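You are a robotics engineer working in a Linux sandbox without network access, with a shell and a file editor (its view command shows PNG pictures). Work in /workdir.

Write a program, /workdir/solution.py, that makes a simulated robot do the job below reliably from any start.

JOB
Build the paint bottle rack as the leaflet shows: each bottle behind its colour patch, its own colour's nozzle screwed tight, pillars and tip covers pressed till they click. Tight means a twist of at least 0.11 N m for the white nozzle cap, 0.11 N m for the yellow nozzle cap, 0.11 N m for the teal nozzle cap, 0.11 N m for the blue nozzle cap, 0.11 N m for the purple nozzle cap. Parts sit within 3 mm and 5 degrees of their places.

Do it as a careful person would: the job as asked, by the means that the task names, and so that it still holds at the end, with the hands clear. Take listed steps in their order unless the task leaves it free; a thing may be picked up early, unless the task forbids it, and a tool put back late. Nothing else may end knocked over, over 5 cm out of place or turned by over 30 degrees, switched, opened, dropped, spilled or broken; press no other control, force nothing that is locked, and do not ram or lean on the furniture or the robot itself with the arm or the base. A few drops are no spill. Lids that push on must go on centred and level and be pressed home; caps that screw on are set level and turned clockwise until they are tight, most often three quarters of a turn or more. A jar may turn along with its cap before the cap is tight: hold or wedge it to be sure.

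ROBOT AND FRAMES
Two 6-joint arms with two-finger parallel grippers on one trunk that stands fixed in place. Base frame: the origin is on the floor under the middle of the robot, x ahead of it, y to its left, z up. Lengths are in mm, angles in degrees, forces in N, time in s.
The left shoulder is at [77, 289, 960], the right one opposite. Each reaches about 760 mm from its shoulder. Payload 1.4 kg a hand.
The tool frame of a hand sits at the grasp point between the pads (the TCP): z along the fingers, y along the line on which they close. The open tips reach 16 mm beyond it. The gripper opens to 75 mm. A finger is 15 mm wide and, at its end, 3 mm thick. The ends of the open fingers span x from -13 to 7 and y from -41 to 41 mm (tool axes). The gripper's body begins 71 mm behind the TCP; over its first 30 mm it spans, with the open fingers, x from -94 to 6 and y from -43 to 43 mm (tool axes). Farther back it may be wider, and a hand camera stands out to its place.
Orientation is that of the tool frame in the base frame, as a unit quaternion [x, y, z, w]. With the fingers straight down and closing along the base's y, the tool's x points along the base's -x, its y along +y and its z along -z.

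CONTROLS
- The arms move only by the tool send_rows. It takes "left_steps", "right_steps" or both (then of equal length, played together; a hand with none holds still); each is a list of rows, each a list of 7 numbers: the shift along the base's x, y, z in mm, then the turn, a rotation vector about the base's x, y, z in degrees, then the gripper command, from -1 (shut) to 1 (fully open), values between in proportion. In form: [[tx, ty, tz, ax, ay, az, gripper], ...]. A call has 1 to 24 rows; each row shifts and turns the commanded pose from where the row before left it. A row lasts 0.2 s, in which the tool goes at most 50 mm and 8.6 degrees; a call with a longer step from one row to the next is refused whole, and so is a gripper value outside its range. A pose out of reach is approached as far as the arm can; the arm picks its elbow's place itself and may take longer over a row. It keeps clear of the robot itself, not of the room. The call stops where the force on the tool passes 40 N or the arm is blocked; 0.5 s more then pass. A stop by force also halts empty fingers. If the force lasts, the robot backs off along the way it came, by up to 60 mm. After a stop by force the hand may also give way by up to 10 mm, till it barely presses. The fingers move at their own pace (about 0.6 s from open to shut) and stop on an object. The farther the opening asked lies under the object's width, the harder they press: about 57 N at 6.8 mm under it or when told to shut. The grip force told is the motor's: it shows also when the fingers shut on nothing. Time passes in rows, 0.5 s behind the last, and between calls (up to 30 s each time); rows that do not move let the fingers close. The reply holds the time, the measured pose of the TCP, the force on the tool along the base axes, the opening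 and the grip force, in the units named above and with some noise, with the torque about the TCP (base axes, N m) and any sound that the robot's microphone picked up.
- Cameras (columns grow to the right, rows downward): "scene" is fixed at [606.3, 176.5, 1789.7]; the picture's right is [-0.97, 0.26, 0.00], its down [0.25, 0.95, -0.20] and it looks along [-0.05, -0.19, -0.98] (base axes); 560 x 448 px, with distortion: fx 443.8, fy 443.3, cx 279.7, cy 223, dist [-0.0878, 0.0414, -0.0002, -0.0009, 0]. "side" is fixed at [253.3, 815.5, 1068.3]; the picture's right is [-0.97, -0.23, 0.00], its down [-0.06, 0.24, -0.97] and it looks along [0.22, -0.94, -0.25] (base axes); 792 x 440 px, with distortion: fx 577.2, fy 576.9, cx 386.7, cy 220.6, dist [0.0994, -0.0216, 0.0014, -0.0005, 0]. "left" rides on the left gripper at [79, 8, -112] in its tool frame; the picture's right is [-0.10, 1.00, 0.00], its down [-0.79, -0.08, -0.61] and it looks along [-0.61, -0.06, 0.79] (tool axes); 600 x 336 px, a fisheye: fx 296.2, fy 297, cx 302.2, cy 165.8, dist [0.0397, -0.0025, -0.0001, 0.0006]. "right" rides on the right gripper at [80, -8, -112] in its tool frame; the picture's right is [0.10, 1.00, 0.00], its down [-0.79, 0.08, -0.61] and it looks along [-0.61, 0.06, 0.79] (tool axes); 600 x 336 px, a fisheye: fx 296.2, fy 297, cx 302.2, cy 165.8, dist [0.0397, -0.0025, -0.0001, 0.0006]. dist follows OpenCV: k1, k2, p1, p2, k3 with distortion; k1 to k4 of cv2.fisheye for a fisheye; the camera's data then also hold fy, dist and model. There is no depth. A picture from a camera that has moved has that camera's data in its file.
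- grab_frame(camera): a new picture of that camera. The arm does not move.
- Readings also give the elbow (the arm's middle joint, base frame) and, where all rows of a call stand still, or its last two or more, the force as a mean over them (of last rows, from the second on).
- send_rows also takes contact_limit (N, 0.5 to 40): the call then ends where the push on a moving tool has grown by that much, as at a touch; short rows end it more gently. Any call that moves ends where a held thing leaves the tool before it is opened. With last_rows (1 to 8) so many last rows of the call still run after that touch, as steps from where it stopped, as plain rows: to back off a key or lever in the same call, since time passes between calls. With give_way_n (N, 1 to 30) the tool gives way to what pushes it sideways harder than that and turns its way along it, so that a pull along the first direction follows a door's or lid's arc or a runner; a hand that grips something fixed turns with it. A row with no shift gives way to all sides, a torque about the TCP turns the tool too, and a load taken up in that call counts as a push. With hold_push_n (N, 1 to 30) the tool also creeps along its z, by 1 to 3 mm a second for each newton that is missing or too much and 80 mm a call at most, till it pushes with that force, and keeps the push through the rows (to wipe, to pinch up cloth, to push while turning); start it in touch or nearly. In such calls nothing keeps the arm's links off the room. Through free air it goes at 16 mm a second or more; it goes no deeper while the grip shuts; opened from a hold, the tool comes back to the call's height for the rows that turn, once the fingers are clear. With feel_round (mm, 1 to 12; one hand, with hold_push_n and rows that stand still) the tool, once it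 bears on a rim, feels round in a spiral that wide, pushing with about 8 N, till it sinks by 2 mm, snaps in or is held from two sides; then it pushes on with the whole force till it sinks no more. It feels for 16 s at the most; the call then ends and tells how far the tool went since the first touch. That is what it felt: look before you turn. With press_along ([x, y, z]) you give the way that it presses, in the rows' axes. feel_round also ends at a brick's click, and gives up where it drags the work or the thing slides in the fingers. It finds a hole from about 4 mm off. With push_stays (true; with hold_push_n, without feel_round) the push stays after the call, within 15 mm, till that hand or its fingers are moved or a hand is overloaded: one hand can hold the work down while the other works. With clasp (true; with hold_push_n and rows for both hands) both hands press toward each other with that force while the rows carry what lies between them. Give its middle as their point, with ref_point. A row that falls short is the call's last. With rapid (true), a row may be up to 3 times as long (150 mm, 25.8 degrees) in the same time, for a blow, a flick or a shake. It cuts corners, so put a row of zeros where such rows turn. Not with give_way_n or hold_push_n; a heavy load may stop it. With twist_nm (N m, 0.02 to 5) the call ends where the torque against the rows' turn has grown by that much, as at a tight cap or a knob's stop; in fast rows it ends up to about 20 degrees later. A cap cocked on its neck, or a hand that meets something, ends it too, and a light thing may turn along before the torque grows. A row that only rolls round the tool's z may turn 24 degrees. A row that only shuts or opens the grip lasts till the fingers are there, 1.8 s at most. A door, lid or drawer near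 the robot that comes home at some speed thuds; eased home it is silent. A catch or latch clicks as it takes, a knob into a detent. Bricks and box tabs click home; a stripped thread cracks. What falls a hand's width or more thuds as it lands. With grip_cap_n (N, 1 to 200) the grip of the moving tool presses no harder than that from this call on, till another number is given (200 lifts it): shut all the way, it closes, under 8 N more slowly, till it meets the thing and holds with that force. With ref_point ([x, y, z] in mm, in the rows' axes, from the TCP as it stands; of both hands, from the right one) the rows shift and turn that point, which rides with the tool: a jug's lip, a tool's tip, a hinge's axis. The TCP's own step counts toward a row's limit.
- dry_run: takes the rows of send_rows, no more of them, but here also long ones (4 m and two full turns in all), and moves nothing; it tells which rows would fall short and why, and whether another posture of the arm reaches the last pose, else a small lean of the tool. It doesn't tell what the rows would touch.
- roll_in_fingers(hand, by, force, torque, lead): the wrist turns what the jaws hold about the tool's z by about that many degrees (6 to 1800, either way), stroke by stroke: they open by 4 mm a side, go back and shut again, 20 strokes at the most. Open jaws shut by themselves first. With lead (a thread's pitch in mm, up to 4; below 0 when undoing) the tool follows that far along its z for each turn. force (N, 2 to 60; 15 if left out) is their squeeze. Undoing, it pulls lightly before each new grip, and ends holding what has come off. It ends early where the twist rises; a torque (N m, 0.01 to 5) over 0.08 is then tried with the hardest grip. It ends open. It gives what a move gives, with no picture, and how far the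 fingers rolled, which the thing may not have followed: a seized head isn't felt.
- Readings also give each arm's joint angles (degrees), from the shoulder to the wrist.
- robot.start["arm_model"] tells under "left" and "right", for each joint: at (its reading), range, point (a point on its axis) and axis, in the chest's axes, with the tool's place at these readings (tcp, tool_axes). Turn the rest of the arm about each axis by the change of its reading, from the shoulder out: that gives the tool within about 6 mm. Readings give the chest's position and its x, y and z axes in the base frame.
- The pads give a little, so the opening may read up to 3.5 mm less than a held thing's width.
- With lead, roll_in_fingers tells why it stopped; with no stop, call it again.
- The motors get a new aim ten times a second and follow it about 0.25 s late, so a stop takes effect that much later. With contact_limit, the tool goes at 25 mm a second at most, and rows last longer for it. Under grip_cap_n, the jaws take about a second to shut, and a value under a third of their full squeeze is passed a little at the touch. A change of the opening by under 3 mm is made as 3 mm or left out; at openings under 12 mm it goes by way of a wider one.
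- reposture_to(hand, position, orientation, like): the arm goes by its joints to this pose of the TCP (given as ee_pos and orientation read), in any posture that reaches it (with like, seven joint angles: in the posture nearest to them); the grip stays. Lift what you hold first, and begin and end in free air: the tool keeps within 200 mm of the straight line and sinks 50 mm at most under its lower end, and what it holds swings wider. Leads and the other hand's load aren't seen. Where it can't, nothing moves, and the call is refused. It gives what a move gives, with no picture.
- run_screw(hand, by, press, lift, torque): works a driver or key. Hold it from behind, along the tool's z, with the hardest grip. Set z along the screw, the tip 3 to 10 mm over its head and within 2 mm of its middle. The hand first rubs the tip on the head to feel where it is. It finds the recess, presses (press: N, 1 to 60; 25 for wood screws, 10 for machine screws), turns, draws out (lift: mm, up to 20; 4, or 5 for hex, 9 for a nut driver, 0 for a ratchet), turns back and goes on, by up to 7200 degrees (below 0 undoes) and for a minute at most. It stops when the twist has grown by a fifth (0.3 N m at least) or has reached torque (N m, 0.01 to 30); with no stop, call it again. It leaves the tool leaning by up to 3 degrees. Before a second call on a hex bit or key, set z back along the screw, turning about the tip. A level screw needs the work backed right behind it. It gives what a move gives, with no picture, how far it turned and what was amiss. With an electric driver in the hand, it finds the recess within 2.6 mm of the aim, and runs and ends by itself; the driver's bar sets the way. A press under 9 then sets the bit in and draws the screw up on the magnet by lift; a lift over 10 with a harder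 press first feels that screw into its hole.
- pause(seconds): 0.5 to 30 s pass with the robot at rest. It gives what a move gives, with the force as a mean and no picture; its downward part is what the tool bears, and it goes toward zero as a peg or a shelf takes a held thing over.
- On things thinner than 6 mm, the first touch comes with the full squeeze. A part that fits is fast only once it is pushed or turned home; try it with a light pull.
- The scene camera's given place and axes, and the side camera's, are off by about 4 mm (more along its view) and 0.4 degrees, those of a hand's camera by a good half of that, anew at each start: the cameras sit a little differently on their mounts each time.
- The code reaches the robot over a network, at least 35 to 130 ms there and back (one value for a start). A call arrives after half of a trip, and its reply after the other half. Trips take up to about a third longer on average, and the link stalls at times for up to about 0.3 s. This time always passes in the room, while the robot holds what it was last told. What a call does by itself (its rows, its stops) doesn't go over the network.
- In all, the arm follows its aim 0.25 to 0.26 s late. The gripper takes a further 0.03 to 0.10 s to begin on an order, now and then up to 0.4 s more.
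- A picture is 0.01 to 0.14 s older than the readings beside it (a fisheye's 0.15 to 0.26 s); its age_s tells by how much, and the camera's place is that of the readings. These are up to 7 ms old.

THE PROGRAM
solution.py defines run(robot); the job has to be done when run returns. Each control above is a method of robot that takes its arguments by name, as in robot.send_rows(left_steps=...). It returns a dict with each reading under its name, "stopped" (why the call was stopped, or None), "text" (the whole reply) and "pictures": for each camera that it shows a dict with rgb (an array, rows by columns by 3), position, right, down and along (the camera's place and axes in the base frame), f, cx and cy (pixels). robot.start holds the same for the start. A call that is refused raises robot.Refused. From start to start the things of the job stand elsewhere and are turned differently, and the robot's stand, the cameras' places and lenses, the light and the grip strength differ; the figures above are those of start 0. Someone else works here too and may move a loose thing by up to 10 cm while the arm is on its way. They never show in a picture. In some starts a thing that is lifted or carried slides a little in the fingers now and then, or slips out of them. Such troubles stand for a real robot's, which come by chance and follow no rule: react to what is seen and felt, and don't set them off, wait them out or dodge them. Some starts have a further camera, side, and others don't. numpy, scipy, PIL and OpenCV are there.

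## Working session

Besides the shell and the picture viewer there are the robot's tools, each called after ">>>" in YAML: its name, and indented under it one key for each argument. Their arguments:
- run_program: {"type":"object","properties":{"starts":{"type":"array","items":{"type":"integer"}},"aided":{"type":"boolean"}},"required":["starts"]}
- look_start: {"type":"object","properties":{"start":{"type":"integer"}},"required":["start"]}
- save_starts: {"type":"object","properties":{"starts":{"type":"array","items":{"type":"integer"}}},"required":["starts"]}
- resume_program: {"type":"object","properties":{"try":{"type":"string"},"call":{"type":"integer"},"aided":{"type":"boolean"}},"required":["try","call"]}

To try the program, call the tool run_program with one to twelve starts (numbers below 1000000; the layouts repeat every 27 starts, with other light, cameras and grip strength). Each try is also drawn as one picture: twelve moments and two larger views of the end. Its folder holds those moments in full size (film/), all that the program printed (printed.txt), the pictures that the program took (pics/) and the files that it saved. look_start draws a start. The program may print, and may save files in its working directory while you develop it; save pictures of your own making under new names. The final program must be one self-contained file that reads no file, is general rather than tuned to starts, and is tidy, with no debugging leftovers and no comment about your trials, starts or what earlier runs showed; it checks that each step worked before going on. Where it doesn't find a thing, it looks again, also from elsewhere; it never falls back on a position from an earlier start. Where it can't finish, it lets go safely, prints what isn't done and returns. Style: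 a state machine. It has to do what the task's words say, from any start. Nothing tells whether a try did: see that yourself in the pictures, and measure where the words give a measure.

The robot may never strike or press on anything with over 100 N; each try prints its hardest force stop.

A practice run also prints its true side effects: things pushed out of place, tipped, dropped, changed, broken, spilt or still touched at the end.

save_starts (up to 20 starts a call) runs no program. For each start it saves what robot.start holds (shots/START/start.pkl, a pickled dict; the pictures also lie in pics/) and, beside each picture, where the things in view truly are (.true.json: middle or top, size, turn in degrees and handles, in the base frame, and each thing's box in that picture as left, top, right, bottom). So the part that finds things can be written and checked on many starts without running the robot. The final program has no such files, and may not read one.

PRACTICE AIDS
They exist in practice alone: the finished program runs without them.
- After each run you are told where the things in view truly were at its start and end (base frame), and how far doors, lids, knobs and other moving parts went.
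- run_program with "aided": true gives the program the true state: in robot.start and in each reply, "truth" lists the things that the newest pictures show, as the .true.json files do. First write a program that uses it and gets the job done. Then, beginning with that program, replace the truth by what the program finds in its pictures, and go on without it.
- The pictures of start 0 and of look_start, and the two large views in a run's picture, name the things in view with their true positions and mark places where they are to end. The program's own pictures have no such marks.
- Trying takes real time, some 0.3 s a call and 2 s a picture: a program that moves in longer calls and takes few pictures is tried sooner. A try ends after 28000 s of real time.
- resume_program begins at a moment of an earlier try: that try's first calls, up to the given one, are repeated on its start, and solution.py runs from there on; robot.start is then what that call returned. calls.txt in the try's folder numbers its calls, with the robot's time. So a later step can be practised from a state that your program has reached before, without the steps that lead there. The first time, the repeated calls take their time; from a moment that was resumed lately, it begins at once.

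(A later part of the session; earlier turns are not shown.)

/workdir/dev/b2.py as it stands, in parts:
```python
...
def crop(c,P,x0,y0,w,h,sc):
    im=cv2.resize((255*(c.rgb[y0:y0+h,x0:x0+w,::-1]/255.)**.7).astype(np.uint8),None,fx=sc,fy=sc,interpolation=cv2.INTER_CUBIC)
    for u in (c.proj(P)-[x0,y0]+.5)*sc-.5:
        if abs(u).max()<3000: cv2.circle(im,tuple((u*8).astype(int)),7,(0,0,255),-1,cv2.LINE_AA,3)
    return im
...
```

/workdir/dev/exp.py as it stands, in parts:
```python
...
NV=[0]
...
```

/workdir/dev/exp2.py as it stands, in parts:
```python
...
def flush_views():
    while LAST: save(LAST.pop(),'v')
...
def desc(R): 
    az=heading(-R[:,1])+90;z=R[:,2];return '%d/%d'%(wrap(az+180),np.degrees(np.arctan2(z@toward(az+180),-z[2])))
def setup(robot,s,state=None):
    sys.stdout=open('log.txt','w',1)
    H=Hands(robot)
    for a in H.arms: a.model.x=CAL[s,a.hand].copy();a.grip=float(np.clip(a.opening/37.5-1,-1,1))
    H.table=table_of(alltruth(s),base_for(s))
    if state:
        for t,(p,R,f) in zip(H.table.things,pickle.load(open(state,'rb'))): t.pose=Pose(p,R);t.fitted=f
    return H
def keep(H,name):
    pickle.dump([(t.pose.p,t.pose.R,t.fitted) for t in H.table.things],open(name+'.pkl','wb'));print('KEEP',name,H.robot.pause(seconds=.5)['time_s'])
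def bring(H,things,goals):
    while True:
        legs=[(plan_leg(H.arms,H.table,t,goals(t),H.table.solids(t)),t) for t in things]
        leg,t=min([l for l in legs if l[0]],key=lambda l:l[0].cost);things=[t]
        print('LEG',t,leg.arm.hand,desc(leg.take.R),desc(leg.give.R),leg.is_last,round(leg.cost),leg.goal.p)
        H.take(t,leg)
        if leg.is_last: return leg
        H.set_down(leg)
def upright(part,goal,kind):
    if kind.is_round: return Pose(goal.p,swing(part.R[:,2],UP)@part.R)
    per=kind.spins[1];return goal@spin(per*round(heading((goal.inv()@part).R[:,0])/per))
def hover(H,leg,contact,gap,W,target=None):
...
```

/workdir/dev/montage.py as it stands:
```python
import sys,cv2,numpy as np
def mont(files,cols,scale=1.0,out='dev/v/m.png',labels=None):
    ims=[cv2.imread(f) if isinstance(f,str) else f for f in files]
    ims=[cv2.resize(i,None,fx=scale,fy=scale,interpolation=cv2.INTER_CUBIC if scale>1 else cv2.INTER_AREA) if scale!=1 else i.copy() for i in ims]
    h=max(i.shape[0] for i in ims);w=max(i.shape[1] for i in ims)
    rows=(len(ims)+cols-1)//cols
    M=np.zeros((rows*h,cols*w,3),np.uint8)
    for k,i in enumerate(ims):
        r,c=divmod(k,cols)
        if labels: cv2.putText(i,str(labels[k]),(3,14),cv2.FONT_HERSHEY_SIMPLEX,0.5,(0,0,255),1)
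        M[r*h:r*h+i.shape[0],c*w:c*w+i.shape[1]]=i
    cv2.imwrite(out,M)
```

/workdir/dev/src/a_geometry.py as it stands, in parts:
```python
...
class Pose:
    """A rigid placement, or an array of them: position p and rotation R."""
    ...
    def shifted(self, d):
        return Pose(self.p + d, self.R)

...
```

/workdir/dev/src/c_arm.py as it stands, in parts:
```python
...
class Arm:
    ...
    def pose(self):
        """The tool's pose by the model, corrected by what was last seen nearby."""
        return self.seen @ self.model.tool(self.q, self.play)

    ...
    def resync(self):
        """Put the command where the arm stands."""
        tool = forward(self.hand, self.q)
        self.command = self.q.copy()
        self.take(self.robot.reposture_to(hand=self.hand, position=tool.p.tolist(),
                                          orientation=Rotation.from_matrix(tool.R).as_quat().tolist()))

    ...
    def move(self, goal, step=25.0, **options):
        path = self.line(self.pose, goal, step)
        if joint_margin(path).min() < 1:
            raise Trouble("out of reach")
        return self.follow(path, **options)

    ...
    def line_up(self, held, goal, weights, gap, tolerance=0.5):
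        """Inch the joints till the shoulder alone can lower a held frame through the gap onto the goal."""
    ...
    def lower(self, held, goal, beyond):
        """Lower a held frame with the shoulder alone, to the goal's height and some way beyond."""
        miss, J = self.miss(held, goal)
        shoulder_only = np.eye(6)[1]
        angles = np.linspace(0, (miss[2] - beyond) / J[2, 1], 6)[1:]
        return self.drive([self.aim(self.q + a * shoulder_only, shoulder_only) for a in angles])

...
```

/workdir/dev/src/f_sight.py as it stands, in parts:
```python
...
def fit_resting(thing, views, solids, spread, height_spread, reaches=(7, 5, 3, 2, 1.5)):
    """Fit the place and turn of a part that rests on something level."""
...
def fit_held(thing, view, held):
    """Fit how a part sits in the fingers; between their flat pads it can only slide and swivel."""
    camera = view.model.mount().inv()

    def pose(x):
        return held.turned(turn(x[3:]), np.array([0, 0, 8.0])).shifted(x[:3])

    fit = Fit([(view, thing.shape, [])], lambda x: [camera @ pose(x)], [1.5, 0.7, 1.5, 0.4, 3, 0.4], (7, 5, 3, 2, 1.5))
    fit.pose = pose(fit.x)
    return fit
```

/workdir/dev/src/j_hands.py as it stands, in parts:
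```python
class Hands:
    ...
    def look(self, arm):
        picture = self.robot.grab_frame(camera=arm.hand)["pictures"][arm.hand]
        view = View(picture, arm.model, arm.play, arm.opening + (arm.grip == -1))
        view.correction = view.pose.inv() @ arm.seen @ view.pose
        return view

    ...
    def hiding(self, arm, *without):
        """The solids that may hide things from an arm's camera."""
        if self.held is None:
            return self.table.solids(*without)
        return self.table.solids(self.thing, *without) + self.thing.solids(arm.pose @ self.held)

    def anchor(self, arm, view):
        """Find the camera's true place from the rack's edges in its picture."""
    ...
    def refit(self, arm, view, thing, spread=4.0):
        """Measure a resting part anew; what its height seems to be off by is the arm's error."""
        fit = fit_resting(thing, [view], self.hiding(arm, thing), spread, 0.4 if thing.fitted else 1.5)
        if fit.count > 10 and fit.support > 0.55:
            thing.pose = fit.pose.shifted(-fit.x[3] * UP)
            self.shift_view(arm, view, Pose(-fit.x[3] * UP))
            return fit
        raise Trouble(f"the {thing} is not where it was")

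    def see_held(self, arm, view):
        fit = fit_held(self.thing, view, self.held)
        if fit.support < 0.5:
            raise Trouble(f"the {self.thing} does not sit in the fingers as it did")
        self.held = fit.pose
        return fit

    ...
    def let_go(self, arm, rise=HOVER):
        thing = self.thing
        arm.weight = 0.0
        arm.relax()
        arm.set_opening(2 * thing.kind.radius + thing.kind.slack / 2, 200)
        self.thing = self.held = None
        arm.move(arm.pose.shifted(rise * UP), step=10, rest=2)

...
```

>>> run_program:
  starts: [0,3,4]

```text
start 0: the program ran to its end; ended at 380 s after 283 calls; force stops 0; side effects: none; picture: runs/016_start0/film.png
truly, at the start (base frame, mm): rack deck middle [399.0, -4.0, 738.0], turned -87.0 degrees; white square bottle middle [388.0, 232.0, 774.0], turned -173.0 degrees; yellow square bottle middle [498.0, 247.0, 774.0], turned -83.0 degrees; teal square bottle middle [382.0, 304.0, 774.0], turned -69.0 degrees; blue square bottle middle [617.0, 241.0, 774.0], turned -90.0 degrees; purple square bottle middle [456.0, 319.0, 774.0], turned -175.0 degrees; rack pillar middle [499.0, 143.0, 747.0], turned -108.0 degrees; rack pillar middle [470.0, 59.0, 747.0], turned -108.0 degrees; rack pillar middle [483.0, -65.0, 729.0], turned 173.0 degrees; rack pillar middle [480.0, -162.0, 729.0], turned -154.0 degrees; white nozzle cap middle [371.0, -273.0, 735.0], turned -102.0 degrees; white tip cover middle [638.0, -320.0, 729.0], turned -123.0 degrees; yellow nozzle cap middle [777.0, -221.0, 735.0], turned -168.0 degrees; yellow tip cover middle [648.0, -258.0, 729.0], turned -108.0 degrees; teal nozzle cap middle [695.0, -210.0, 735.0], turned 81.0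 degrees; teal tip cover middle [467.0, -232.0, 729.0], turned -112.0 degrees
truly, at the end (base frame, mm): rack deck middle [588.0, 20.0, 788.0], turned -90.0 degrees; white square bottle middle [588.0, 140.0, 796.0], turned -180.0 degrees; yellow square bottle middle [588.0, 80.0, 796.0], turned -90.0 degrees; teal square bottle middle [382.0, 304.0, 774.0], turned -69.0 degrees; blue square bottle middle [587.0, -39.0, 797.0], turned -90.0 degrees; purple square bottle middle [456.0, 319.0, 774.0], turned -175.0 degrees; rack pillar middle [572.0, 181.0, 769.0], turned -103.0 degrees; rack pillar middle [608.0, 181.0, 769.0], turned -75.0 degrees; rack pillar middle [571.0, -141.0, 769.0], turned -78.0 degrees; rack pillar middle [607.0, -141.0, 769.0], turned -84.0 degrees; white nozzle cap middle [371.0, -273.0, 735.0], turned -102.0 degrees; white tip cover middle [638.0, -320.0, 729.0], turned -123.0 degrees; yellow nozzle cap middle [777.0, -221.0, 735.0], turned -168.0 degrees; yellow tip cover middle [648.0, -258.0, 729.0], turned -108.0 degrees; teal nozzle cap middle [695.0, -210.0, 735.0], turned 81.0 degrees; teal tip cover middle [467.0, -232.0, 729.0], turned -112.0 degrees

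start 3: the program ran to its end; ended at 115 s after 66 calls; force stops 0; side effects: none; picture: runs/016_start3/film.png
truly, at the start (base frame, mm): rack deck middle [334.0, 34.0, 738.0], turned -88.0 degrees; white square bottle middle [339.0, 258.0, 774.0], turned -84.0 degrees; yellow square bottle middle [438.0, 275.0, 774.0], turned 79.0 degrees; teal square bottle middle [332.0, 354.0, 774.0], turned -88.0 degrees; blue square bottle middle [597.0, 302.0, 774.0], turned -112.0 degrees; purple square bottle middle [473.0, 351.0, 774.0], turned -120.0 degrees; rack pillar middle [516.0, 242.0, 729.0], turned 18.0 degrees; rack pillar middle [422.0, 138.0, 729.0], turned 140.0 degrees; rack pillar middle [417.0, 28.0, 729.0], turned -107.0 degrees; rack pillar middle [437.0, -86.0, 729.0], turned -165.0 degrees; white nozzle cap middle [300.0, -220.0, 735.0], turned 176.0 degrees; white tip cover middle [561.0, -229.0, 729.0], turned -58.0 degrees; yellow nozzle cap middle [362.0, -198.0, 735.0], turned 180.0 degrees; yellow tip cover middle [574.0, -324.0, 729.0], turned -113.0 degrees; teal nozzle cap middle [435.0, -143.0, 735.0], turned -13.0 degrees; teal tip cover middle [369.0, -274.0, 729.0], turned -122.0 degrees
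truly, at the end (base frame, mm): rack deck middle [334.0, 34.0, 738.0], turned -88.0 degrees; white square bottle middle [339.0, 258.0, 774.0], turned -84.0 degrees; yellow square bottle middle [438.0, 275.0, 774.0], turned 79.0 degrees; teal square bottle middle [332.0, 354.0, 774.0], turned -88.0 degrees; blue square bottle middle [597.0, 302.0, 774.0], turned -112.0 degrees; purple square bottle middle [473.0, 351.0, 774.0], turned -120.0 degrees; rack pillar middle [516.0, 242.0, 729.0], turned 18.0 degrees; rack pillar middle [557.0, 181.0, 769.0], turned 155.0 degrees; rack pillar middle [417.0, 28.0, 729.0], turned -107.0 degrees; rack pillar middle [509.0, -275.0, 729.0], turned -108.0 degrees; white nozzle cap middle [300.0, -220.0, 735.0], turned 176.0 degrees; white tip cover middle [561.0, -229.0, 729.0], turned -58.0 degrees; yellow nozzle cap middle [362.0, -198.0, 735.0], turned 180.0 degrees; yellow tip cover middle [574.0, -324.0, 729.0], turned -113.0 degrees; teal nozzle cap middle [460.0, -287.0, 735.0], turned -16.0 degrees; teal tip cover middle [369.0, -274.0, 729.0], turned -122.0 degrees

start 4: the program ran to its end; ended at 120 s after 75 calls; force stops 0; side effects: br pillar0 is still touched; picture: runs/016_start4/film.png
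truly, at the start (base frame, mm): rack deck middle [289.0, -27.0, 738.0], turned -87.0 degrees; white square bottle middle [293.0, 188.0, 774.0], turned 87.0 degrees; yellow square bottle middle [382.0, 175.0, 774.0], turned -177.0 degrees; teal square bottle middle [317.0, 282.0, 774.0], turned 105.0 degrees; blue square bottle middle [530.0, 219.0, 774.0], turned -90.0 degrees; purple square bottle middle [446.0, 191.0, 774.0], turned -62.0 degrees; rack pillar middle [380.0, 77.0, 729.0], turned -55.0 degrees; rack pillar middle [397.0, -26.0, 747.0], turned -77.0 degrees; rack pillar middle [382.0, -113.0, 729.0], turned -33.0 degrees; rack pillar middle [391.0, -184.0, 747.0], turned -81.0 degrees; white nozzle cap middle [670.0, -298.0, 735.0], turned 8.0 degrees; white tip cover middle [543.0, -283.0, 729.0], turned -100.0 degrees; yellow nozzle cap middle [393.0, -259.0, 735.0], turned 87.0 degrees; yellow tip cover middle [446.0, -280.0, 729.0], turned -83.0 degrees; teal nozzle cap middle [485.0, -381.0, 735.0], turned -20.0 degrees; teal tip cover middle [319.0, -315.0, 729.0], turned -76.0 degrees
truly, at the end (base frame, mm): rack deck middle [289.0, -27.0, 738.0], turned -87.0 degrees; white square bottle middle [293.0, 188.0, 774.0], turned 87.0 degrees; yellow square bottle middle [382.0, 175.0, 774.0], turned -177.0 degrees; teal square bottle middle [317.0, 282.0, 774.0], turned 105.0 degrees; blue square bottle middle [530.0, 219.0, 774.0], turned -90.0 degrees; purple square bottle middle [446.0, 191.0, 774.0], turned -62.0 degrees; rack pillar middle [380.0, 77.0, 770.0], turned 39.0 degrees; rack pillar middle [508.0, 131.0, 769.0], turned -74.0 degrees; rack pillar middle [382.0, -113.0, 729.0], turned -33.0 degrees; rack pillar middle [508.0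, -191.0, 769.0], turned -90.0 degrees; white nozzle cap middle [670.0, -298.0, 735.0], turned 8.0 degrees; white tip cover middle [543.0, -283.0, 729.0], turned -100.0 degrees; yellow nozzle cap middle [393.0, -259.0, 735.0], turned 87.0 degrees; yellow tip cover middle [446.0, -280.0, 729.0], turned -83.0 degrees; teal nozzle cap middle [485.0, -381.0, 735.0], turned -20.0 degrees; teal tip cover middle [319.0, -315.0, 729.0], turned -76.0 degrees
```

```bash
cd /workdir/runs; cut -c1-130 016_start0/log.txt | grep -v "set_opening\|  look" | head -150; tail -n 14 016_start3/log.txt;  tail -n 12 016_start4/log.txt
```

```text
LEG pillar left 147/-37 -179/-37 True 8 [606.44 182.5  742.6 ]
    anchor [ 0.1  0.5 -0.1  0.   0.2 -0.1] n272 s0.97 d[0.2 0.4 0.3]
    refit [ 1.4 -0.5 -0.  -3. ] n71 s0.85 d[0.4 0.3 8. ]
    line_up True [ -4.3   3.6 -11.4   0.5   1.3   0. ] t9
    lower [-0.5  1.6 -1.4  0.   0.3  0.1]
    see_held [ 0.2  1.2 -2.2 -0.   0.3  0.1] n50 s0.96 d[0.3 0.1 0.5]
    see_held [ 0.2  0.1 -0.6 -0.1  0.6  0.1] n51 s0.98 d[0.3 0.1 0.5]
    anchor [ 1.1  1.7 -0.2 -0.3 -0.   0. ] n159 s0.96 d[0.2 0.3 0.2]
    line_up True [-3.7  1.1 -8.8  1.3  0.2  0.8] t20
    see_held [ 0.2  0.  -0.3  0.  -0.3 -0. ] n51 s1.00 d[0.3 0.1 0.5]
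    anchor [-0.7 -0.5  0.3  0.2  0.  -0. ] n151 s0.96 d[0.2 0.3 0.2]
    line_up True [-2.5  0.7 -7.1  1.   0.3  1.6] t25
    lower [ 0.2 -0.1  1.6  0.7 -0.5  1.4]
  F 3 [ 1.1  0.9  0.2  0.4 -0.8  1.1] [-0.13, 0.69, 3.33]
  F 7 [ 1.9  1.2  2.4  0.3 -0.9  0.9] [1.77, -0.23, 7.71]
  F 11 [ 3.7  0.5  5.1  0.2 -1.3  0.8] [3.39, -0.9, 12.41]
    take ['heard: snap']
  F 14 [ 4.2  0.9  7.6  0.2 -1.2  0.8] [4.11, -1.01, 14.16]
LEG pillar right -154/-52 90/37 False 25 [ 515. -285.  720.]
    anchor [ 0.  -0.6 -1.3 -0.  -0.  -0.3] n265 s0.95 d[1.1 0.3 0.4]
    refit [-1.7 -0.2  0.   0.8] n61 s0.71 d[0.4 0.3 0.2]
    line_up True [ -5.7  -1.9 -12.2  -1.    2.2  -0.1] t52
    lower [-0.5 -0.5 -1.6 -0.6  0.8 -0.1]
    see_held [0.3 0.3 2.1 0.1 1.2 0.1] n35 s0.64 d[0.4 0.2 0.6]
    anchor [0. 0. 0. 0. 0. 0.] n0 s0.00 d[3. 3. 3.]
    lower [ 3.1 -2.5 -2.  -0.  -0.5 -0.3]
LEG pillar right -164/-45 -164/-45 True 8 [ 608.47 -139.5   742.6 ]
    anchor [ 1.4 -0.1 -1.4  0.1 -0.  -0.3] n296 s0.97 d[0.9 0.4 0.6]
    refit [ 0.9 -0.2  0.  -0.1] n81 s0.96 d[0.3 0.1 8. ]
    line_up True [ -4.4  -0.5 -11.6  -0.5   1.5  -0.2] t80
    lower [ 0.1  0.  -1.9 -0.5  0.2 -0.1]
    see_held [-0.7 -0.3  0.  -0.1  0.8  0.1] n49 s0.92 d[0.2 0.1 0.4]
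    see_held [-0.  -0.   0.1  0.1 -0.3 -0.1] n53 s1.00 d[0.2 0.1 0.3]
    anchor [ 0.8  1.2 -1.9  0.2  0.2  0.2] n246 s0.96 d[0.2 0.1 0.2]
    line_up True [-3.2 -0.9 -9.2  0.   0.8  0. ] t94
    see_held [ 0.   0.  -0.1  0.   0.2 -0. ] n52 s0.98 d[0.2 0.1 0.3]
    anchor [-0.  -0.  -0.7  0.   0.  -0. ] n237 s0.98 d[0.2 0.1 0.2]
    line_up True [-2.7 -1.  -8.   0.1  0.4 -0. ] t97
    lower [ 0.9  0.1  2.   0.4 -0.6  0. ]
  F 3 [ 1.   0.6 -0.8  0.4 -0.4  0. ] [1.24, 0.62, 3.42]
  F 7 [ 1.6  0.4  2.3  0.3 -0.4  0. ] [2.67, 0.88, 8.28]
  F 11 [ 4.   0.5  4.7  0.5 -0.8 -0.1] [-0.07, -0.44, 12.03]
    take ['heard: snap']
  F 14 [ 4.8  0.6  6.8  0.5 -0.9 -0.1] [4.03, 0.92, 13.78]
LEG pillar left 177/-37 -179/-37 True 9 [570.44 182.27 742.6 ]
    anchor [-0.2 -1.4 -0.6 -0.1 -0.1 -0.3] n275 s0.97 d[0.3 0.4 0.3]
    refit [ 0.1  0.9  0.  -0.3] n82 s0.96 d[0.3 0.  8. ]
    line_up True [ -5.7   3.3 -12.1  -0.4   2.   -0.1] t124
    lower [ 0.2  1.4  2.  -1.1  0.3 -0. ]
    see_held [ 1.3 -0.4 -0.2 -0.   0.3  0. ] n50 s1.00 d[0.3 0.1 0.4]
    see_held [ 0.1 -0.  -0.2 -0.  -0.4  0. ] n50 s1.00 d[0.3 0.1 0.5]
    anchor [0.7 1.8 0.6 0.1 0.1 0.1] n177 s0.95 d[0.3 0.4 0.3]
    line_up True [-3.2  1.3 -7.3  0.6  1.   0.3] t134
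    see_held [ 0.2  0.  -0.2 -0.   0.1  0. ] n46 s0.92 d[0.3 0.1 0.5]
    anchor [ 0.1  0.4 -0.4  0.1 -0.   0.1] n180 s0.95 d[0.3 0.4 0.2]
    line_up True [-3.   0.5 -7.   0.4  0.9  0.2] t134
    lower [ 0.4  0.2  4.1  0.2 -0.1  0.3]
  F 3 [ 1.5  1.1  0.8  0.2 -0.4  0.5] [-1.88, 1.31, 4.55]
  F 7 [ 2.5  1.3  2.7  0.2 -0.7  0.4] [-1.09, 1.16, 7.96]
  F 11 [ 4.3  0.9  5.   0.2 -1.1  0.5] [1.41, -0.23, 11.56]
  F 14 [ 5.3  1.4  6.6  0.2 -1.4  0.5] [-0.68, 0.13, 14.29]
    take ['heard: snap']
  F 17 [ 6.6  1.7  9.6  0.1 -1.6  0.6] [1.66, -0.05, 17.12]
LEG pillar right 173/-52 90/37 False 25 [ 515. -285.  720.]
    anchor [ 0.4 -0.3 -2.   0.   0.   0. ] n239 s0.96 d[0.4 0.7 0.2]
    refit [-0.2  0.6 -0.5  0.3] n39 s0.61 d[1.  0.1 0.2]
    line_up True [-3.  -3.2 -9.3 -1.7 -0.1 -0.6] t162
    lower [-0.1 -1.3 -2.6 -1.1 -0.7 -0.6]
    see_held [ 1.4  0.7  3.7 -0.1  6.9 -0.1] n39 s0.65 d[0.4 0.1 0.6]
    anchor [0. 0. 0. 0. 0. 0.] n0 s0.00 d[3. 3. 3.]
    lower [ 2.6 -0.6 -0.9 -0.1 -0.7 -0.1]
LEG pillar right -163/-45 -164/-45 True 8 [ 572.47 -139.72  742.6 ]
    anchor [ 0.7 -1.5 -0.7  0.1  0.1 -0.3] n228 s0.94 d[1.5 0.7 0.8]
    refit [-0.4 -4.3 -0.   0.2] n77 s0.92 d[0.3 0.1 8. ]
    line_up True [ -4.8   0.3 -11.9  -0.2   1.3   0.1] t189
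    lower [-0.3  0.2 -1.7 -0.2  0.   0.1]
    see_held [-0.8 -0.3 -0.3 -0.5  0.2  0.5] n50 s0.98 d[0.2 0.1 0.3]
    see_held [-0.1  0.2  0.2 -0.2 -1.   0.2] n41 s0.76 d[0.3 0.1 0.3]
    anchor [ 0.6  1.  -1.7  0.1  0.1  0. ] n234 s0.97 d[0.3 0.2 0.3]
    line_up True [-2.9 -1.8 -8.8 -0.4  1.3  0.3] t201
    see_held [-0.1  0.   0.1 -0.1 -1.1  0.1] n42 s0.79 d[0.3 0.1 0.4]
    anchor [ 0.8 -0.7 -0.3  0.1 -0.1 -0. ] n237 s0.99 d[0.3 0.2 0.3]
    line_up True [-2.5 -1.1 -7.9 -0.8  2.   0.3] t203
    lower [-0.2 -0.7  0.6 -0.7  1.3  0.3]
  F 3 [ 0.  -0.  -0.5 -0.3  0.7  0.4] [-2.99, -1.45, 2.57]
  F 7 [ 1.1 -0.1  1.7 -0.3  0.1  0.3] [-3.73, -1.95, 7.2]
  F 11 [ 2.9  1.4  4.1 -0.2 -0.4  0.4] [-2.26, -1.14, 11.27]
    take ['heard: snap']
  F 14 [ 4.1  0.5  6.  -0.2 -0.8  0.2] [-3.45, -1.7, 14.61]
KEEP pillars 216.7
LEG deck left -177/-30 -179/-30 True 11 [589.46  21.39 784.6 ]
    anchor [ 0.8  0.2 -0.5 -0.1  0.2 -0.1] n125 s0.98 d[0.5 1.1 0.6]
    refit [ 0.8  0.2  0.2 -0.7] n192 s0.84 d[0.1 0.1 0. ]
    line_up True [ -5.    4.2 -12.2   1.    1.1   0.1] t227
    lower [-0.4 -0.6  1.4 -0.2 -0.3  0. ]
    see_held [ 0.5  0.1 -0.1  0.2 -0.3  0. ] n157 s0.73 d[0.1 0.1 0.1]
    see_held [-0.  -0.1  0.  -0.   0.  -0. ] n156 s0.73 d[0.1 0.1 0.1]
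    anchor [ 0.8  2.4 -0.5 -0.2  0.2 -0.1] n133 s1.00 d[0.4 0.5 0.3]
    line_up True [-1.4  1.  -4.8  0.3  0.   0.1] t244
    see_held [-0.   0.1  0.  -0.   0.   0. ] n161 s0.75 d[0.1 0.1 0.1]
    anchor [ 0.  -0.  -0.9  0.2  0.1  0.4] n145 s0.99 d[0.3 0.4 0.3]
    line_up True [-1.3  0.6 -5.1  0.4 -0.2 -0.1] t245
    lower [-1.1  1.   0.9  0.2 -0.5 -0.2]
    see_held [-0. -0.  0. -0. -0. -0.] n158 s0.74 d[0.1 0.1 0.1]
  F 2 [ 1.  -0.5  1.5 -0.2 -0.7  0. ] [4.19, -2.38, 2.5]
  F 4 [ 1.5 -0.3  2.8 -0.3 -0.7  0. ] [6.91, -4.28, 6.61]
    see_held [ 0.1  0.  -0.1  0.  -0.5 -0.1] n154 s0.72 d[0.1 0.1 0.1]
    anchor [ 0.5  0.4  1.6 -0.2 -0.3 -0. ] n96 s0.99 d[0.6 0.3 0.5]
[-1.1   0.77 -8.74  0.1   0.38  0.03]
    anchor [-1.6  0.  -2.   0.  -0.   0. ] n234 s0.88 d[0.1 0.3 0.2]
KEEP deck 256.1
LEG white bottle left -173/-45 -179/-45 True 9 [588.7  141.38 742.6 ]
    anchor [-4.1 -0.3  1.5 -0.1  0.2  0.3] n335 s0.86 d[0.9 1.1 0.6]
    refit [-5.7  2.4  2.   1.4] n46 s0.67 d[0.4 0.1 0.6]
    line_up True [-4.6  1.5 -7.5  0.   0.8  0.1] t263
    lower [-0.4 -0.4  1.8 -0.4 -0.7  0. ]
    see_held [-0.   0.1  0.6  0.2 -3.2 -0.1] n42 s0.60 d[0.3 0.1 0.4]
    see_held [ 1.   0.8 -0.1 -0.   3.7 -0.1] n47 s0.67 d[0.3 0.1 0.4]
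    anchor [-0.4 -0.6 -0.9 -0.1  0.1 -0.1] n147 s0.84 d[0.3 0.4 0.3]
    line_up False [-0.1  0.7 -0.6 -0.1 -0.8 -0. ] t282
    see_held [-1.2 -0.3  0.9  0.3 -2.5 -0.5] n45 s0.64 d[0.3 0.1 0.4]
    anchor [-0.1  1.  -1.7  0.1  0.2  0.3] n130 s0.76 d[0.3 0.4 0.3]
    line_up False [-1.2  0.9 -4.1  0.7  1.1  0.2] t292
    lower [ 0.6 -0.5  3.6  0.5  0.5  0. ]
  in [-0.3  1.5  1.3  0.2 -0.   0.1]
    anchor [ 2.3  0.7  1.3 -0.1 -0.2 -0.4] n127 s0.77 d[0.2 0.3 0.3]
    refit [-1.3  1.   0.3 -0.3] n45 s0.73 d[0.3 0.1 0.5]
LEG yellow bottle left -173/-45 -179/-45 True 9 [589.08  81.39 742.6 ]
    anchor [-1.7  0.   2.2  0.   0.2  0.2] n215 s0.82 d[0.7 0.7 0.4]
    refit [-3.6  2.4  1.1  1.1] n55 s0.73 d[0.3 0.1 0.4]
    line_up True [ -4.8   0.7 -10.7  -0.3   1.2   0.1] t306
    lower [-1.2  0.3 -1.1 -0.4 -0.   0.2]
    see_held [-2.2 -0.   2.7  0.1 -0.1 -0.2] n64 s0.74 d[0.2 0.1 0.2]
    see_held [-0.2  0.1  0.1  0.1 -0.4 -0.1] n60 s0.68 d[0.2 0.1 0.2]
    anchor [ 1.3  0.3 -0.2 -0.1  0.3 -0.4] n106 s0.79 d[0.3 0.5 0.3]
    line_up True [-2.3  1.  -8.   0.1  0.4  0. ] t319
    see_held [ 0.3  0.  -0.1 -0.1  0.6  0.1] n46 s0.53 d[0.2 0.1 0.3]
    anchor [-0.1  0.1 -0.8 -0.   0.1 -0. ] n102 s0.78 d[0.3 0.5 0.3]
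    line_up True [-2.1  1.6 -7.6 -0.1 -0.  -0.1] t322
    lower [ 0.6  0.4  3.5 -0.5 -1.  -0.1]
  in [-2.2  0.5 -2.7 -0.1  0.3  0.1]
    anchor [ 0.9 -0.6 -0.2  0.  -0.3  0.2] n101 s0.74 d[0.3 0.4 0.3]
    refit [-1.7  0.  -0.5 -0.2] n59 s0.82 d[0.3 0.1 0.5]
LEG blue bottle left -180/-45 -179/-45 True 9 [589.84 -38.61 742.6 ]
    anchor [ 1.6  2.6  2.5 -0.1  0.6  0.1] n35 s0.90 d[0.6 0.8 0.7]
    refit [-1.3  2.3 -0.6  0.5] n48 s0.64 d[0.3 0.1 0.5]
    line_up True [ -4.8   1.3 -10.6   0.4   0.8   0.1] t336
    lower [-1.9  1.6 -1.1  0.2 -0.1  0.1]
    see_held [-2.1 -0.   0.2 -0.2 -3.5  0.3] n47 s0.52 d[0.2 0.1 0.3]
    see_held [-0.6 -0.1  0.8  0.1  0.1 -0.1] n53 s0.59 d[0.2 0.1 0.2]
LEG pillar right -168/-45 -164/-45 True 8 [ 557.94 -140.19  742.6 ]
  look 11 t115
    anchor [ 0.4  1.  -1.2  0.2 -0.2 -0.2] n293 s0.98 d[0.8 0.3 0.5]
Traceback (most recent call last):
  File "solution.py", line 7, in run
    leg=bring(H,sorted(loose(PILLAR),key=lambda t:abs(t.centre[1]-B(st)[1]))[:2],lambda t:[B@Pose(st)]);a=leg.arm;t=H.thing
  File "<string>", line 45, in bring
  File "/workdir/dev/src/j_hands.py", line 81, in take
    self.refit(arm, view, thing)
    ~~~~~~~~~~^^^^^^^^^^^^^^^^^^
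  File "<string>", line 11, in w
  File "/workdir/dev/src/j_hands.py", line 64, in refit
    raise Trouble(f"the {thing} is not where it was")
<run_path>.Trouble: the pillar is not where it was
  look 10 t119
Traceback (most recent call last):
  File "solution.py", line 7, in run
    leg=bring(H,sorted(loose(PILLAR),key=lambda t:abs(t.centre[1]-B(st)[1]))[:2],lambda t:[B@Pose(st)]);a=leg.arm;t=H.thing
  File "<string>", line 45, in bring
  File "/workdir/dev/src/j_hands.py", line 93, in take
    self.see_held(arm, self.look(arm))
    ~~~~~~~~~~~~~^^^^^^^^^^^^^^^^^^^^^
  File "<string>", line 11, in w
  File "/workdir/dev/src/j_hands.py", line 69, in see_held
    raise Trouble(f"the {self.thing} does not sit in the fingers as it did")
<run_path>.Trouble: the pillar does not sit in the fingers as it did
```

```bash
cd /workdir; sed -i 's/wrap(az+180),np.degrees(np.arctan2(z@toward(az+180),-z\[2\]))/wrap(az),np.degrees(np.arctan2(z@toward(az),-z[2]))/' dev/exp2.py; grep -A12 "LEG" runs/016_start3/log.txt | tail -n 32 | cut -c1-110 | grep -v set_op; tail -n 24 runs/016_start4/log.txt | head -12| cut -c1-110; tail -n 16 runs/016_start0/log.txt | head -6; ls runs/016_start0/v*.png | tail -1
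cat > dev/m.py <<'E'
import sys,glob;sys.path.insert(0,'/workdir/dev')
from montage import mont
import cv2
# usage: m.py cols scale run:n,n ... [crop=x,y,w,h]
F=[];L=[];crop=None
for a in sys.argv[3:]:
    if a.startswith('crop='): crop=[int(v) for v in a[5:].split(',')];continue
    r,ns=a.split(':')
    for n in ns.split(','):
        f=sorted(glob.glob('/workdir/runs/%s/v%02d_*.png'%(r.replace('_','_start'),int(n)))+glob.glob('/workdir/runs/%s/v%03d_*.jpg'%(r.replace('_','_start'),int(n))))[0];im=cv2.imread(f)
        if crop: im=im[crop[1]:crop[1]+crop[3],crop[0]:crop[0]+crop[2]]
        F.append(im);L.append(r+':'+n)
mont(F,int(sys.argv[1]),float(sys.argv[2]),'/workdir/dev/v/m.png',L)
E
python3 dev/m.py 3 0.72 crop=250,0,700,480 016_3:8,9,10,11 016_4:9,10 016_0:36,38,42
```

```text
    see_held [ 0.9  0.3  1.5  0.1 -0.5 -0.2] n50 s0.94 d[0.2 0.1 0.3]
  look 6 t59
    see_held [-0.2  0.1  0.3  0.   0.1 -0.1] n47 s0.89 d[0.2 0.1 0.3]
    anchor [-1.6 -0.3 -0.2  0.1  0.  -0.1] n263 s0.94 d[0.3 0.1 0.2]
    line_up True [-2.9  0.8 -8.9  0.   1.5 -0.3] t62
--
LEG pillar right -165/-45 90/45 False 27 [ 470. -285.  720.]
  look 8 t88
    anchor [ 0.2  1.6 -1.8  0.3 -0.1 -0. ] n294 s0.97 d[0.3 0.3 0.3]
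    refit [-0.3  0.7  0.3  0.6] n53 s0.63 d[0.5 0.2 0.2]
    line_up True [ -4.5  -2.9 -10.9  -1.1   1.3   0. ] t90
    lower [-0.6 -0.8 -1.7 -0.4  0.3 -0. ]
  look 9 t95
    see_held [ 0.7  0.3  0.4  0.  -0.4  0. ] n22 s0.51 d[0.6 0.1 1.1]
  look 10 t101
    anchor [0. 0. 0. 0. 0. 0.] n0 s0.00 d[3. 3. 3.]
    lower [ -3.2  -6.4 -26.8  -8.3  -1.6   3.4]
LEG pillar right -168/-45 -164/-45 True 8 [ 557.94 -140.19  742.6 ]
  look 11 t115
    anchor [ 0.4  1.  -1.2  0.2 -0.2 -0.2] n293 s0.98 d[0.8 0.3 0.5]
Traceback (most recent call last):
  File "solution.py", line 7, in run
    leg=bring(H,sorted(loose(PILLAR),key=lambda t:abs(t.centre[1]-B(st)[1]))[:2],lambda t:[B@Pose(st)]);a=leg.
  File "<string>", line 45, in bring
  File "/workdir/dev/src/j_hands.py", line 81, in take
    self.refit(arm, view, thing)
    ~~~~~~~~~~^^^^^^^^^^^^^^^^^^
  File "<string>", line 11, in w
  File "/workdir/dev/src/j_hands.py", line 64, in refit
    raise Trouble(f"the {thing} is not where it was")
LEG pillar right -55/-45 90/45 False 28 [ 410. -330.  720.]
  look 9 t104
    anchor [-0.9 -0.9 -1.5 -0.3 -0.1  0.1] n80 s0.95 d[0.4 0.3 0.3]
    refit [ 0.2 -0.1  0.   0.1] n72 s0.86 d[0.3 0.3 0.2]
    line_up True [ -4.3  -3.5 -12.7  -1.6   0.4   0.2] t114
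    lower [-2.1 -0.9 -3.7 -1.1 -0.3  0.2]
    set_opening (0, 200) -> 16.3 58.1
    anchor [ 2.  -2.  -0.3  0.2 -0.8  0.1] n57 s0.67 d[0.4 0.7 0.5]
    refit [-2.1  0.4 -0.6  0.1] n47 s0.66 d[0.3 0.1 0.5]
LEG teal bottle left -159/-45 -179/-45 True 10 [589.46  21.39 742.6 ]
  look 45 t380
    anchor [-3.  -0.1  2.3 -0.   0.2  0. ] n118 s0.79 d[1.3 1.7 0.9]
Traceback (most recent call last):
runs/016_start0/v45_v.png
```

View /workdir/dev/v/m.png

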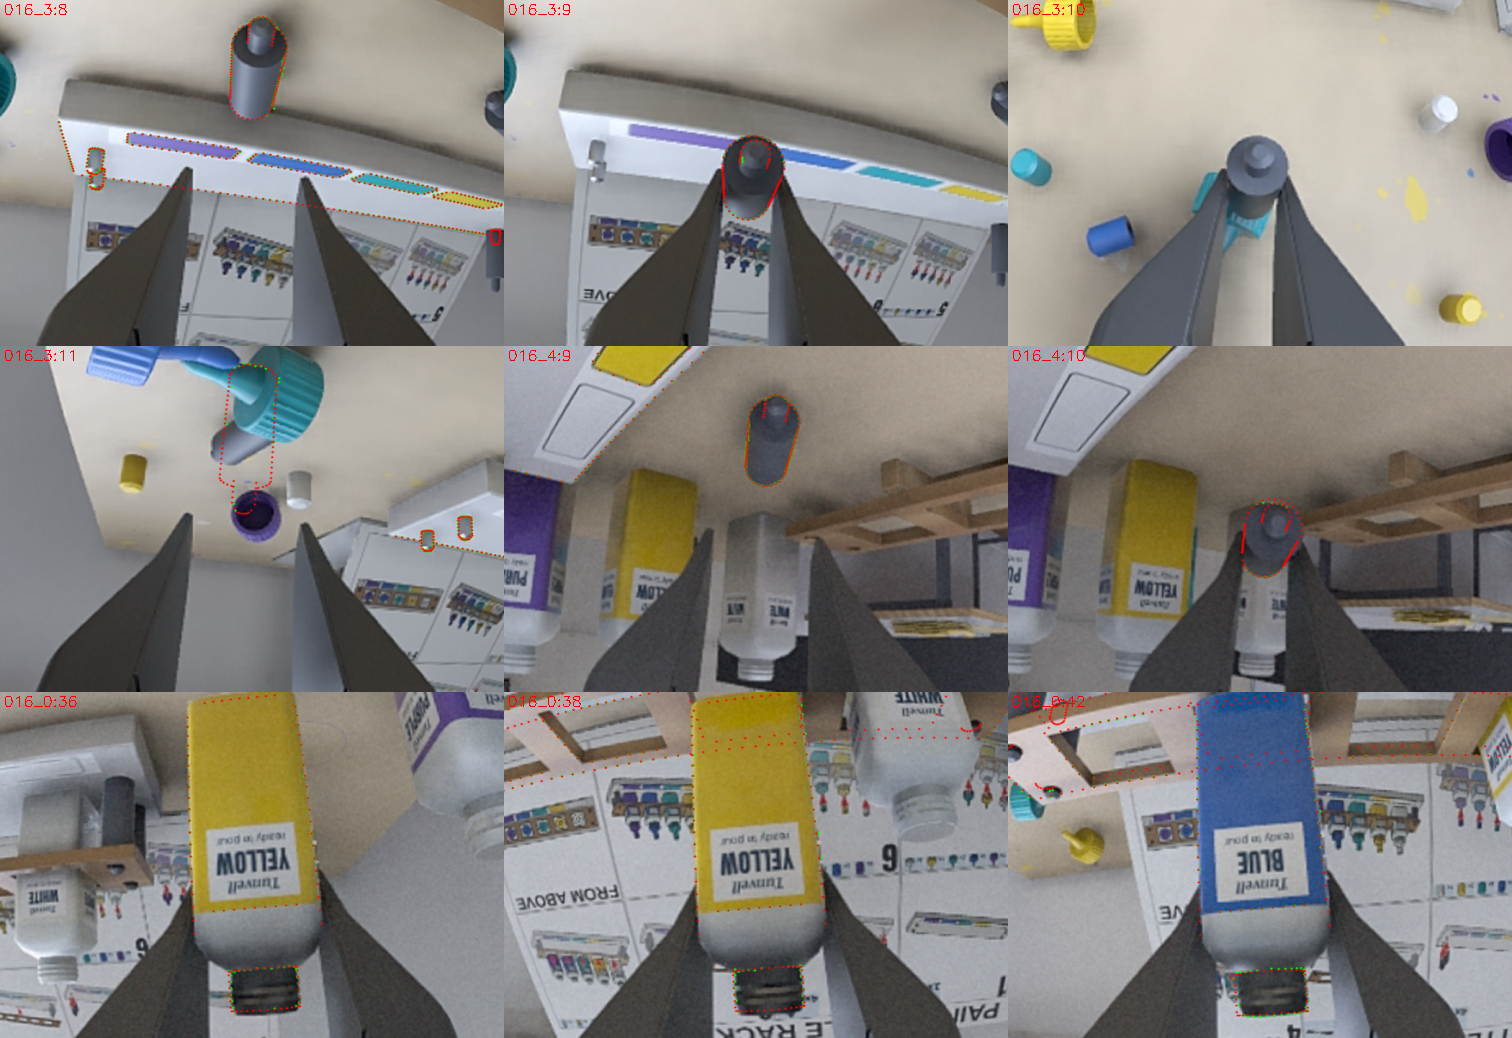

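```bash
cd /workdir; tail -n 3 runs/016_start0/calls.txt | cut -c1-150; cat > solution.py <<'E'
exec(open('/workdir/dev/exp2.py').read())
def run(robot):
  H=setup(robot,0,'/workdir/runs/016_start0/deck.pkl');tb=H.table;B=tb.base
  for a in H.arms: a.resync()
  for c in ('white','yellow','blue'): t=tb.of(BOTTLE,c)[0];t.pose=B@Pose([0,SLOTS[c],0]);t.fitted=True
  try:
    bottle=tb.of(BOTTLE,'white')[0]
    leg=bring(H,tb.of(CAP,'white'),lambda t:[bottle.pose@Pose([0,0,95])]);a=leg.arm;t=H.thing
    def tr():
        r=robot.grab_frame(camera='scene');x=[u for u in r['truth'] if u['name'] in('white nozzle cap','white square bottle')];return [(u['centre'],u['yaw'],u['tilt'],u['foot_top_z']) for u in x]
    g=hover(H,leg,14,7,[.25,.25,0],bottle);a.lower(H.held,g,10);print(tr());a.lower(H.held,g,18);print(tr())
    v=H.look(a);H.see_held(a,v);H.anchor(a,v);print('cap in base',B.inv()((a.pose@H.held).p),tr())
    t.pose=upright(a.pose@H.held,a.pose@H.held,CAP);t.fitted=True;H.let_go(a,25);v=H.look(a);H.anchor(a,v);print(fit_resting(t,[v],H.hiding(a,t),2,4).pose.p-B.p,tr())
    keep(H,'cap')
  except Exception:
    import traceback;traceback.print_exc(file=sys.stdout)
  flush_views()
E
```

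```text
281 375.2 s grab_frame
282 380.1 s send_rows
283 380.2 s grab_frame
```

>>> resume_program:
  try: "016_start0"
  call: 283
  aided: true

```text
start 0: the program ran to its end; ended at 411 s after 22 calls; force stops 0; side effects: br white cap is still touched; picture: runs/017_start0/film.png
truly, at the start (base frame, mm): rack deck middle [399.0, -4.0, 738.0], turned -87.0 degrees; white square bottle middle [388.0, 232.0, 774.0], turned -173.0 degrees; yellow square bottle middle [498.0, 247.0, 774.0], turned -83.0 degrees; teal square bottle middle [382.0, 304.0, 774.0], turned -69.0 degrees; blue square bottle middle [617.0, 241.0, 774.0], turned -90.0 degrees; purple square bottle middle [456.0, 319.0, 774.0], turned -175.0 degrees; rack pillar middle [499.0, 143.0, 747.0], turned -108.0 degrees; rack pillar middle [470.0, 59.0, 747.0], turned -108.0 degrees; rack pillar middle [483.0, -65.0, 729.0], turned 173.0 degrees; rack pillar middle [480.0, -162.0, 729.0], turned -154.0 degrees; white nozzle cap middle [371.0, -273.0, 735.0], turned -102.0 degrees; white tip cover middle [638.0, -320.0, 729.0], turned -123.0 degrees; yellow nozzle cap middle [777.0, -221.0, 735.0], turned -168.0 degrees; yellow tip cover middle [648.0, -258.0, 729.0], turned -108.0 degrees; teal nozzle cap middle [695.0, -210.0, 735.0], turned 81.0 degrees; teal tip cover middle [467.0, -232.0, 729.0], turned -112.0 degrees
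truly, at the end (base frame, mm): rack deck middle [588.0, 20.0, 788.0], turned -90.0 degrees; white square bottle middle [588.0, 140.0, 796.0], turned -180.0 degrees; yellow square bottle middle [588.0, 80.0, 796.0], turned -90.0 degrees; teal square bottle middle [382.0, 304.0, 774.0], turned -69.0 degrees; blue square bottle middle [587.0, -39.0, 797.0], turned -90.0 degrees; purple square bottle middle [456.0, 319.0, 774.0], turned -175.0 degrees; rack pillar middle [572.0, 181.0, 769.0], turned -103.0 degrees; rack pillar middle [608.0, 181.0, 769.0], turned -75.0 degrees; rack pillar middle [571.0, -141.0, 769.0], turned -78.0 degrees; rack pillar middle [607.0, -141.0, 769.0], turned -84.0 degrees; white nozzle cap middle [586.0, 139.0, 877.0], turned -150.0 degrees; white tip cover middle [638.0, -320.0, 729.0], turned -123.0 degrees; yellow nozzle cap middle [777.0, -221.0, 735.0], turned -168.0 degrees; yellow tip cover middle [648.0, -258.0, 729.0], turned -108.0 degrees; teal nozzle cap middle [695.0, -210.0, 735.0], turned 81.0 degrees; teal tip cover middle [467.0, -232.0, 729.0], turned -112.0 degrees
```

```bash
cd /workdir; cut -c1-150 runs/017_start0/log.txt | grep -v '^  File\|^    ~\|^    [a-z_]*[=.(]'; python3 dev/m.py 2 0.9 crop=200,0,800,480 017_0:1,2,3,4
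```

```text
LEG white cap right -102/-29 45/60 True 10 [588.7  141.38 837.6 ]
  look 1 t389
    anchor [0. 0. 0. 0. 0. 0.] n0 s0.00 d[3. 3. 3.]
    refit [ 1.6  0.4  0.3 -4.7] n59 s0.72 d[0.1 0.1 0.3]
    line_up True [ -9.7   2.8 -12.6   0.6   2.8   0.1] t393
    lower [-0.7  0.1 -1.3 -0.   0.6  0. ]
    set_opening (0, 200) -> 29.0 56.4
  look 2 t398
    see_held [-2.8  0.4  0.1  0.1 -6.1 -0.2] n38 s0.70 d[0.5 0.1 0.5]
  look 3 t407
    see_held [ 0.1  0.  -0.1 -0.  -0.3  0. ] n33 s0.61 d[0.5 0.2 0.6]
    anchor [-4.3  1.3 -1.1  0.1  0.4  0.6] n4 s0.29 d[1.9 2.7 2.1]
    refit [-0.7  0.3 -0.9 -0.1] n31 s0.55 d[0.4 0.4 1.6]
    line_up True [-0.4 -0.9 -8.5 -0.7  0.4 -0.2] t411
  look 4 t411
Traceback (most recent call last):
<run_path>.Trouble: the white cap does not sit in the fingers as it did
```

View /workdir/dev/v/m.png

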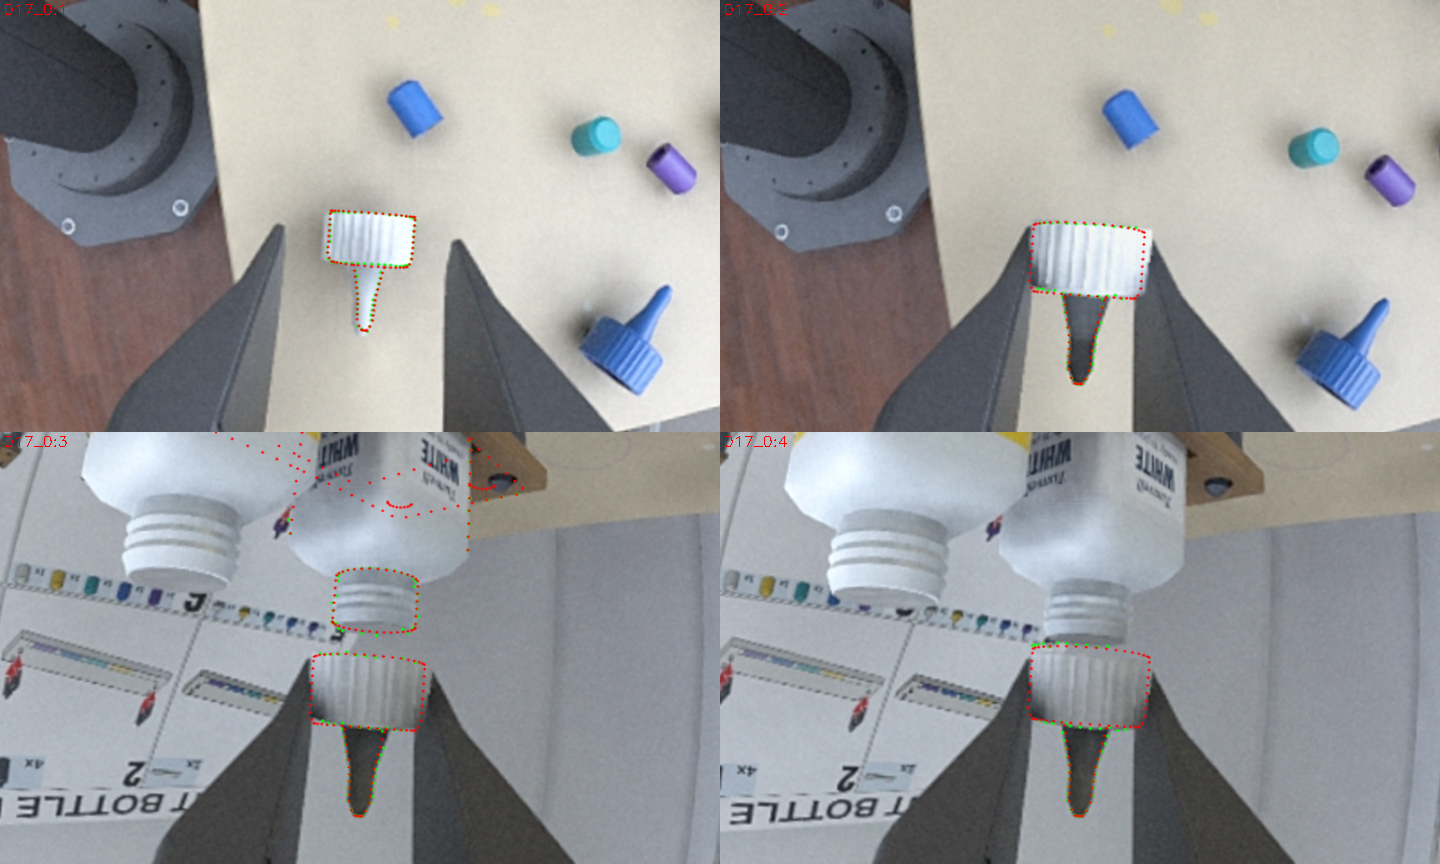

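```bash
cd /workdir; sed -i 's/\[1.5, 0.7, 1.5, 0.4, 3, 0.4\]/[1.5, 0.7, 1.5, 0.4, 0.8, 0.4]/' dev/src/f_sight.py; sed -i 's/fit.support < 0.5:/fit.support < 0.1:/; s/fit.count > 10 and fit.support > 0.55/fit.count > 10 and fit.support > 0.3/' dev/src/j_hands.py
cat >> dev/exp2.py <<'E'
def tru(robot,*names):
    r=robot.grab_frame(camera='scene');return [(u['centre'],u['yaw'],u['tilt'],u['foot_top_z']) for n in names for u in r['truth'] if u['name']==n]
E
cat > solution.py <<'E'
exec(open('/workdir/dev/exp2.py').read())
def run(robot):
  H=setup(robot,0,'/workdir/runs/016_start0/deck.pkl');tb=H.table;B=tb.base
  for a in H.arms: a.resync()
  for c in ('white','yellow','blue'): t=tb.of(BOTTLE,c)[0];t.pose=B@Pose([0,SLOTS[c],0]);t.fitted=True
  try:
    bottle=tb.of(BOTTLE,'white')[0]
    leg=bring(H,tb.of(CAP,'white'),lambda t:[bottle.pose@Pose([0,0,95])]);a=leg.arm;t=H.thing
    tr=lambda:print('TRUE',tru(robot,'white nozzle cap','white square bottle'))
    g=hover(H,leg,14,7,[.25,.25,0],bottle);tr()
    for off in ([0,0],[3,3],[-3,-3],[2,-2],[-1.5,1.5],[0,0]):
        print('OFF',off);gg=g.shifted([*off,0]);a.line_up(H.held,gg,[.25,.25,0],7);tr()
        a.lower(H.held,gg,8);tr();a.lower(H.held,gg,18);tr();H.look(a)
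        if off==[0,0] and NV[0]>6: break
        a.move(g.shifted(9*UP)@H.held.inv(),step=6,rest=2)
    t.pose=upright(a.pose@H.held,a.pose@H.held,CAP);t.fitted=True;H.let_go(a,25);v=H.look(a);print(fit_resting(t,[v],H.hiding(a,t),2,4).pose.p-B.p);tr()
    keep(H,'cap')
  except Exception:
    import traceback;traceback.print_exc(file=sys.stdout)
  flush_views()
E
```

```text
(no output)
```

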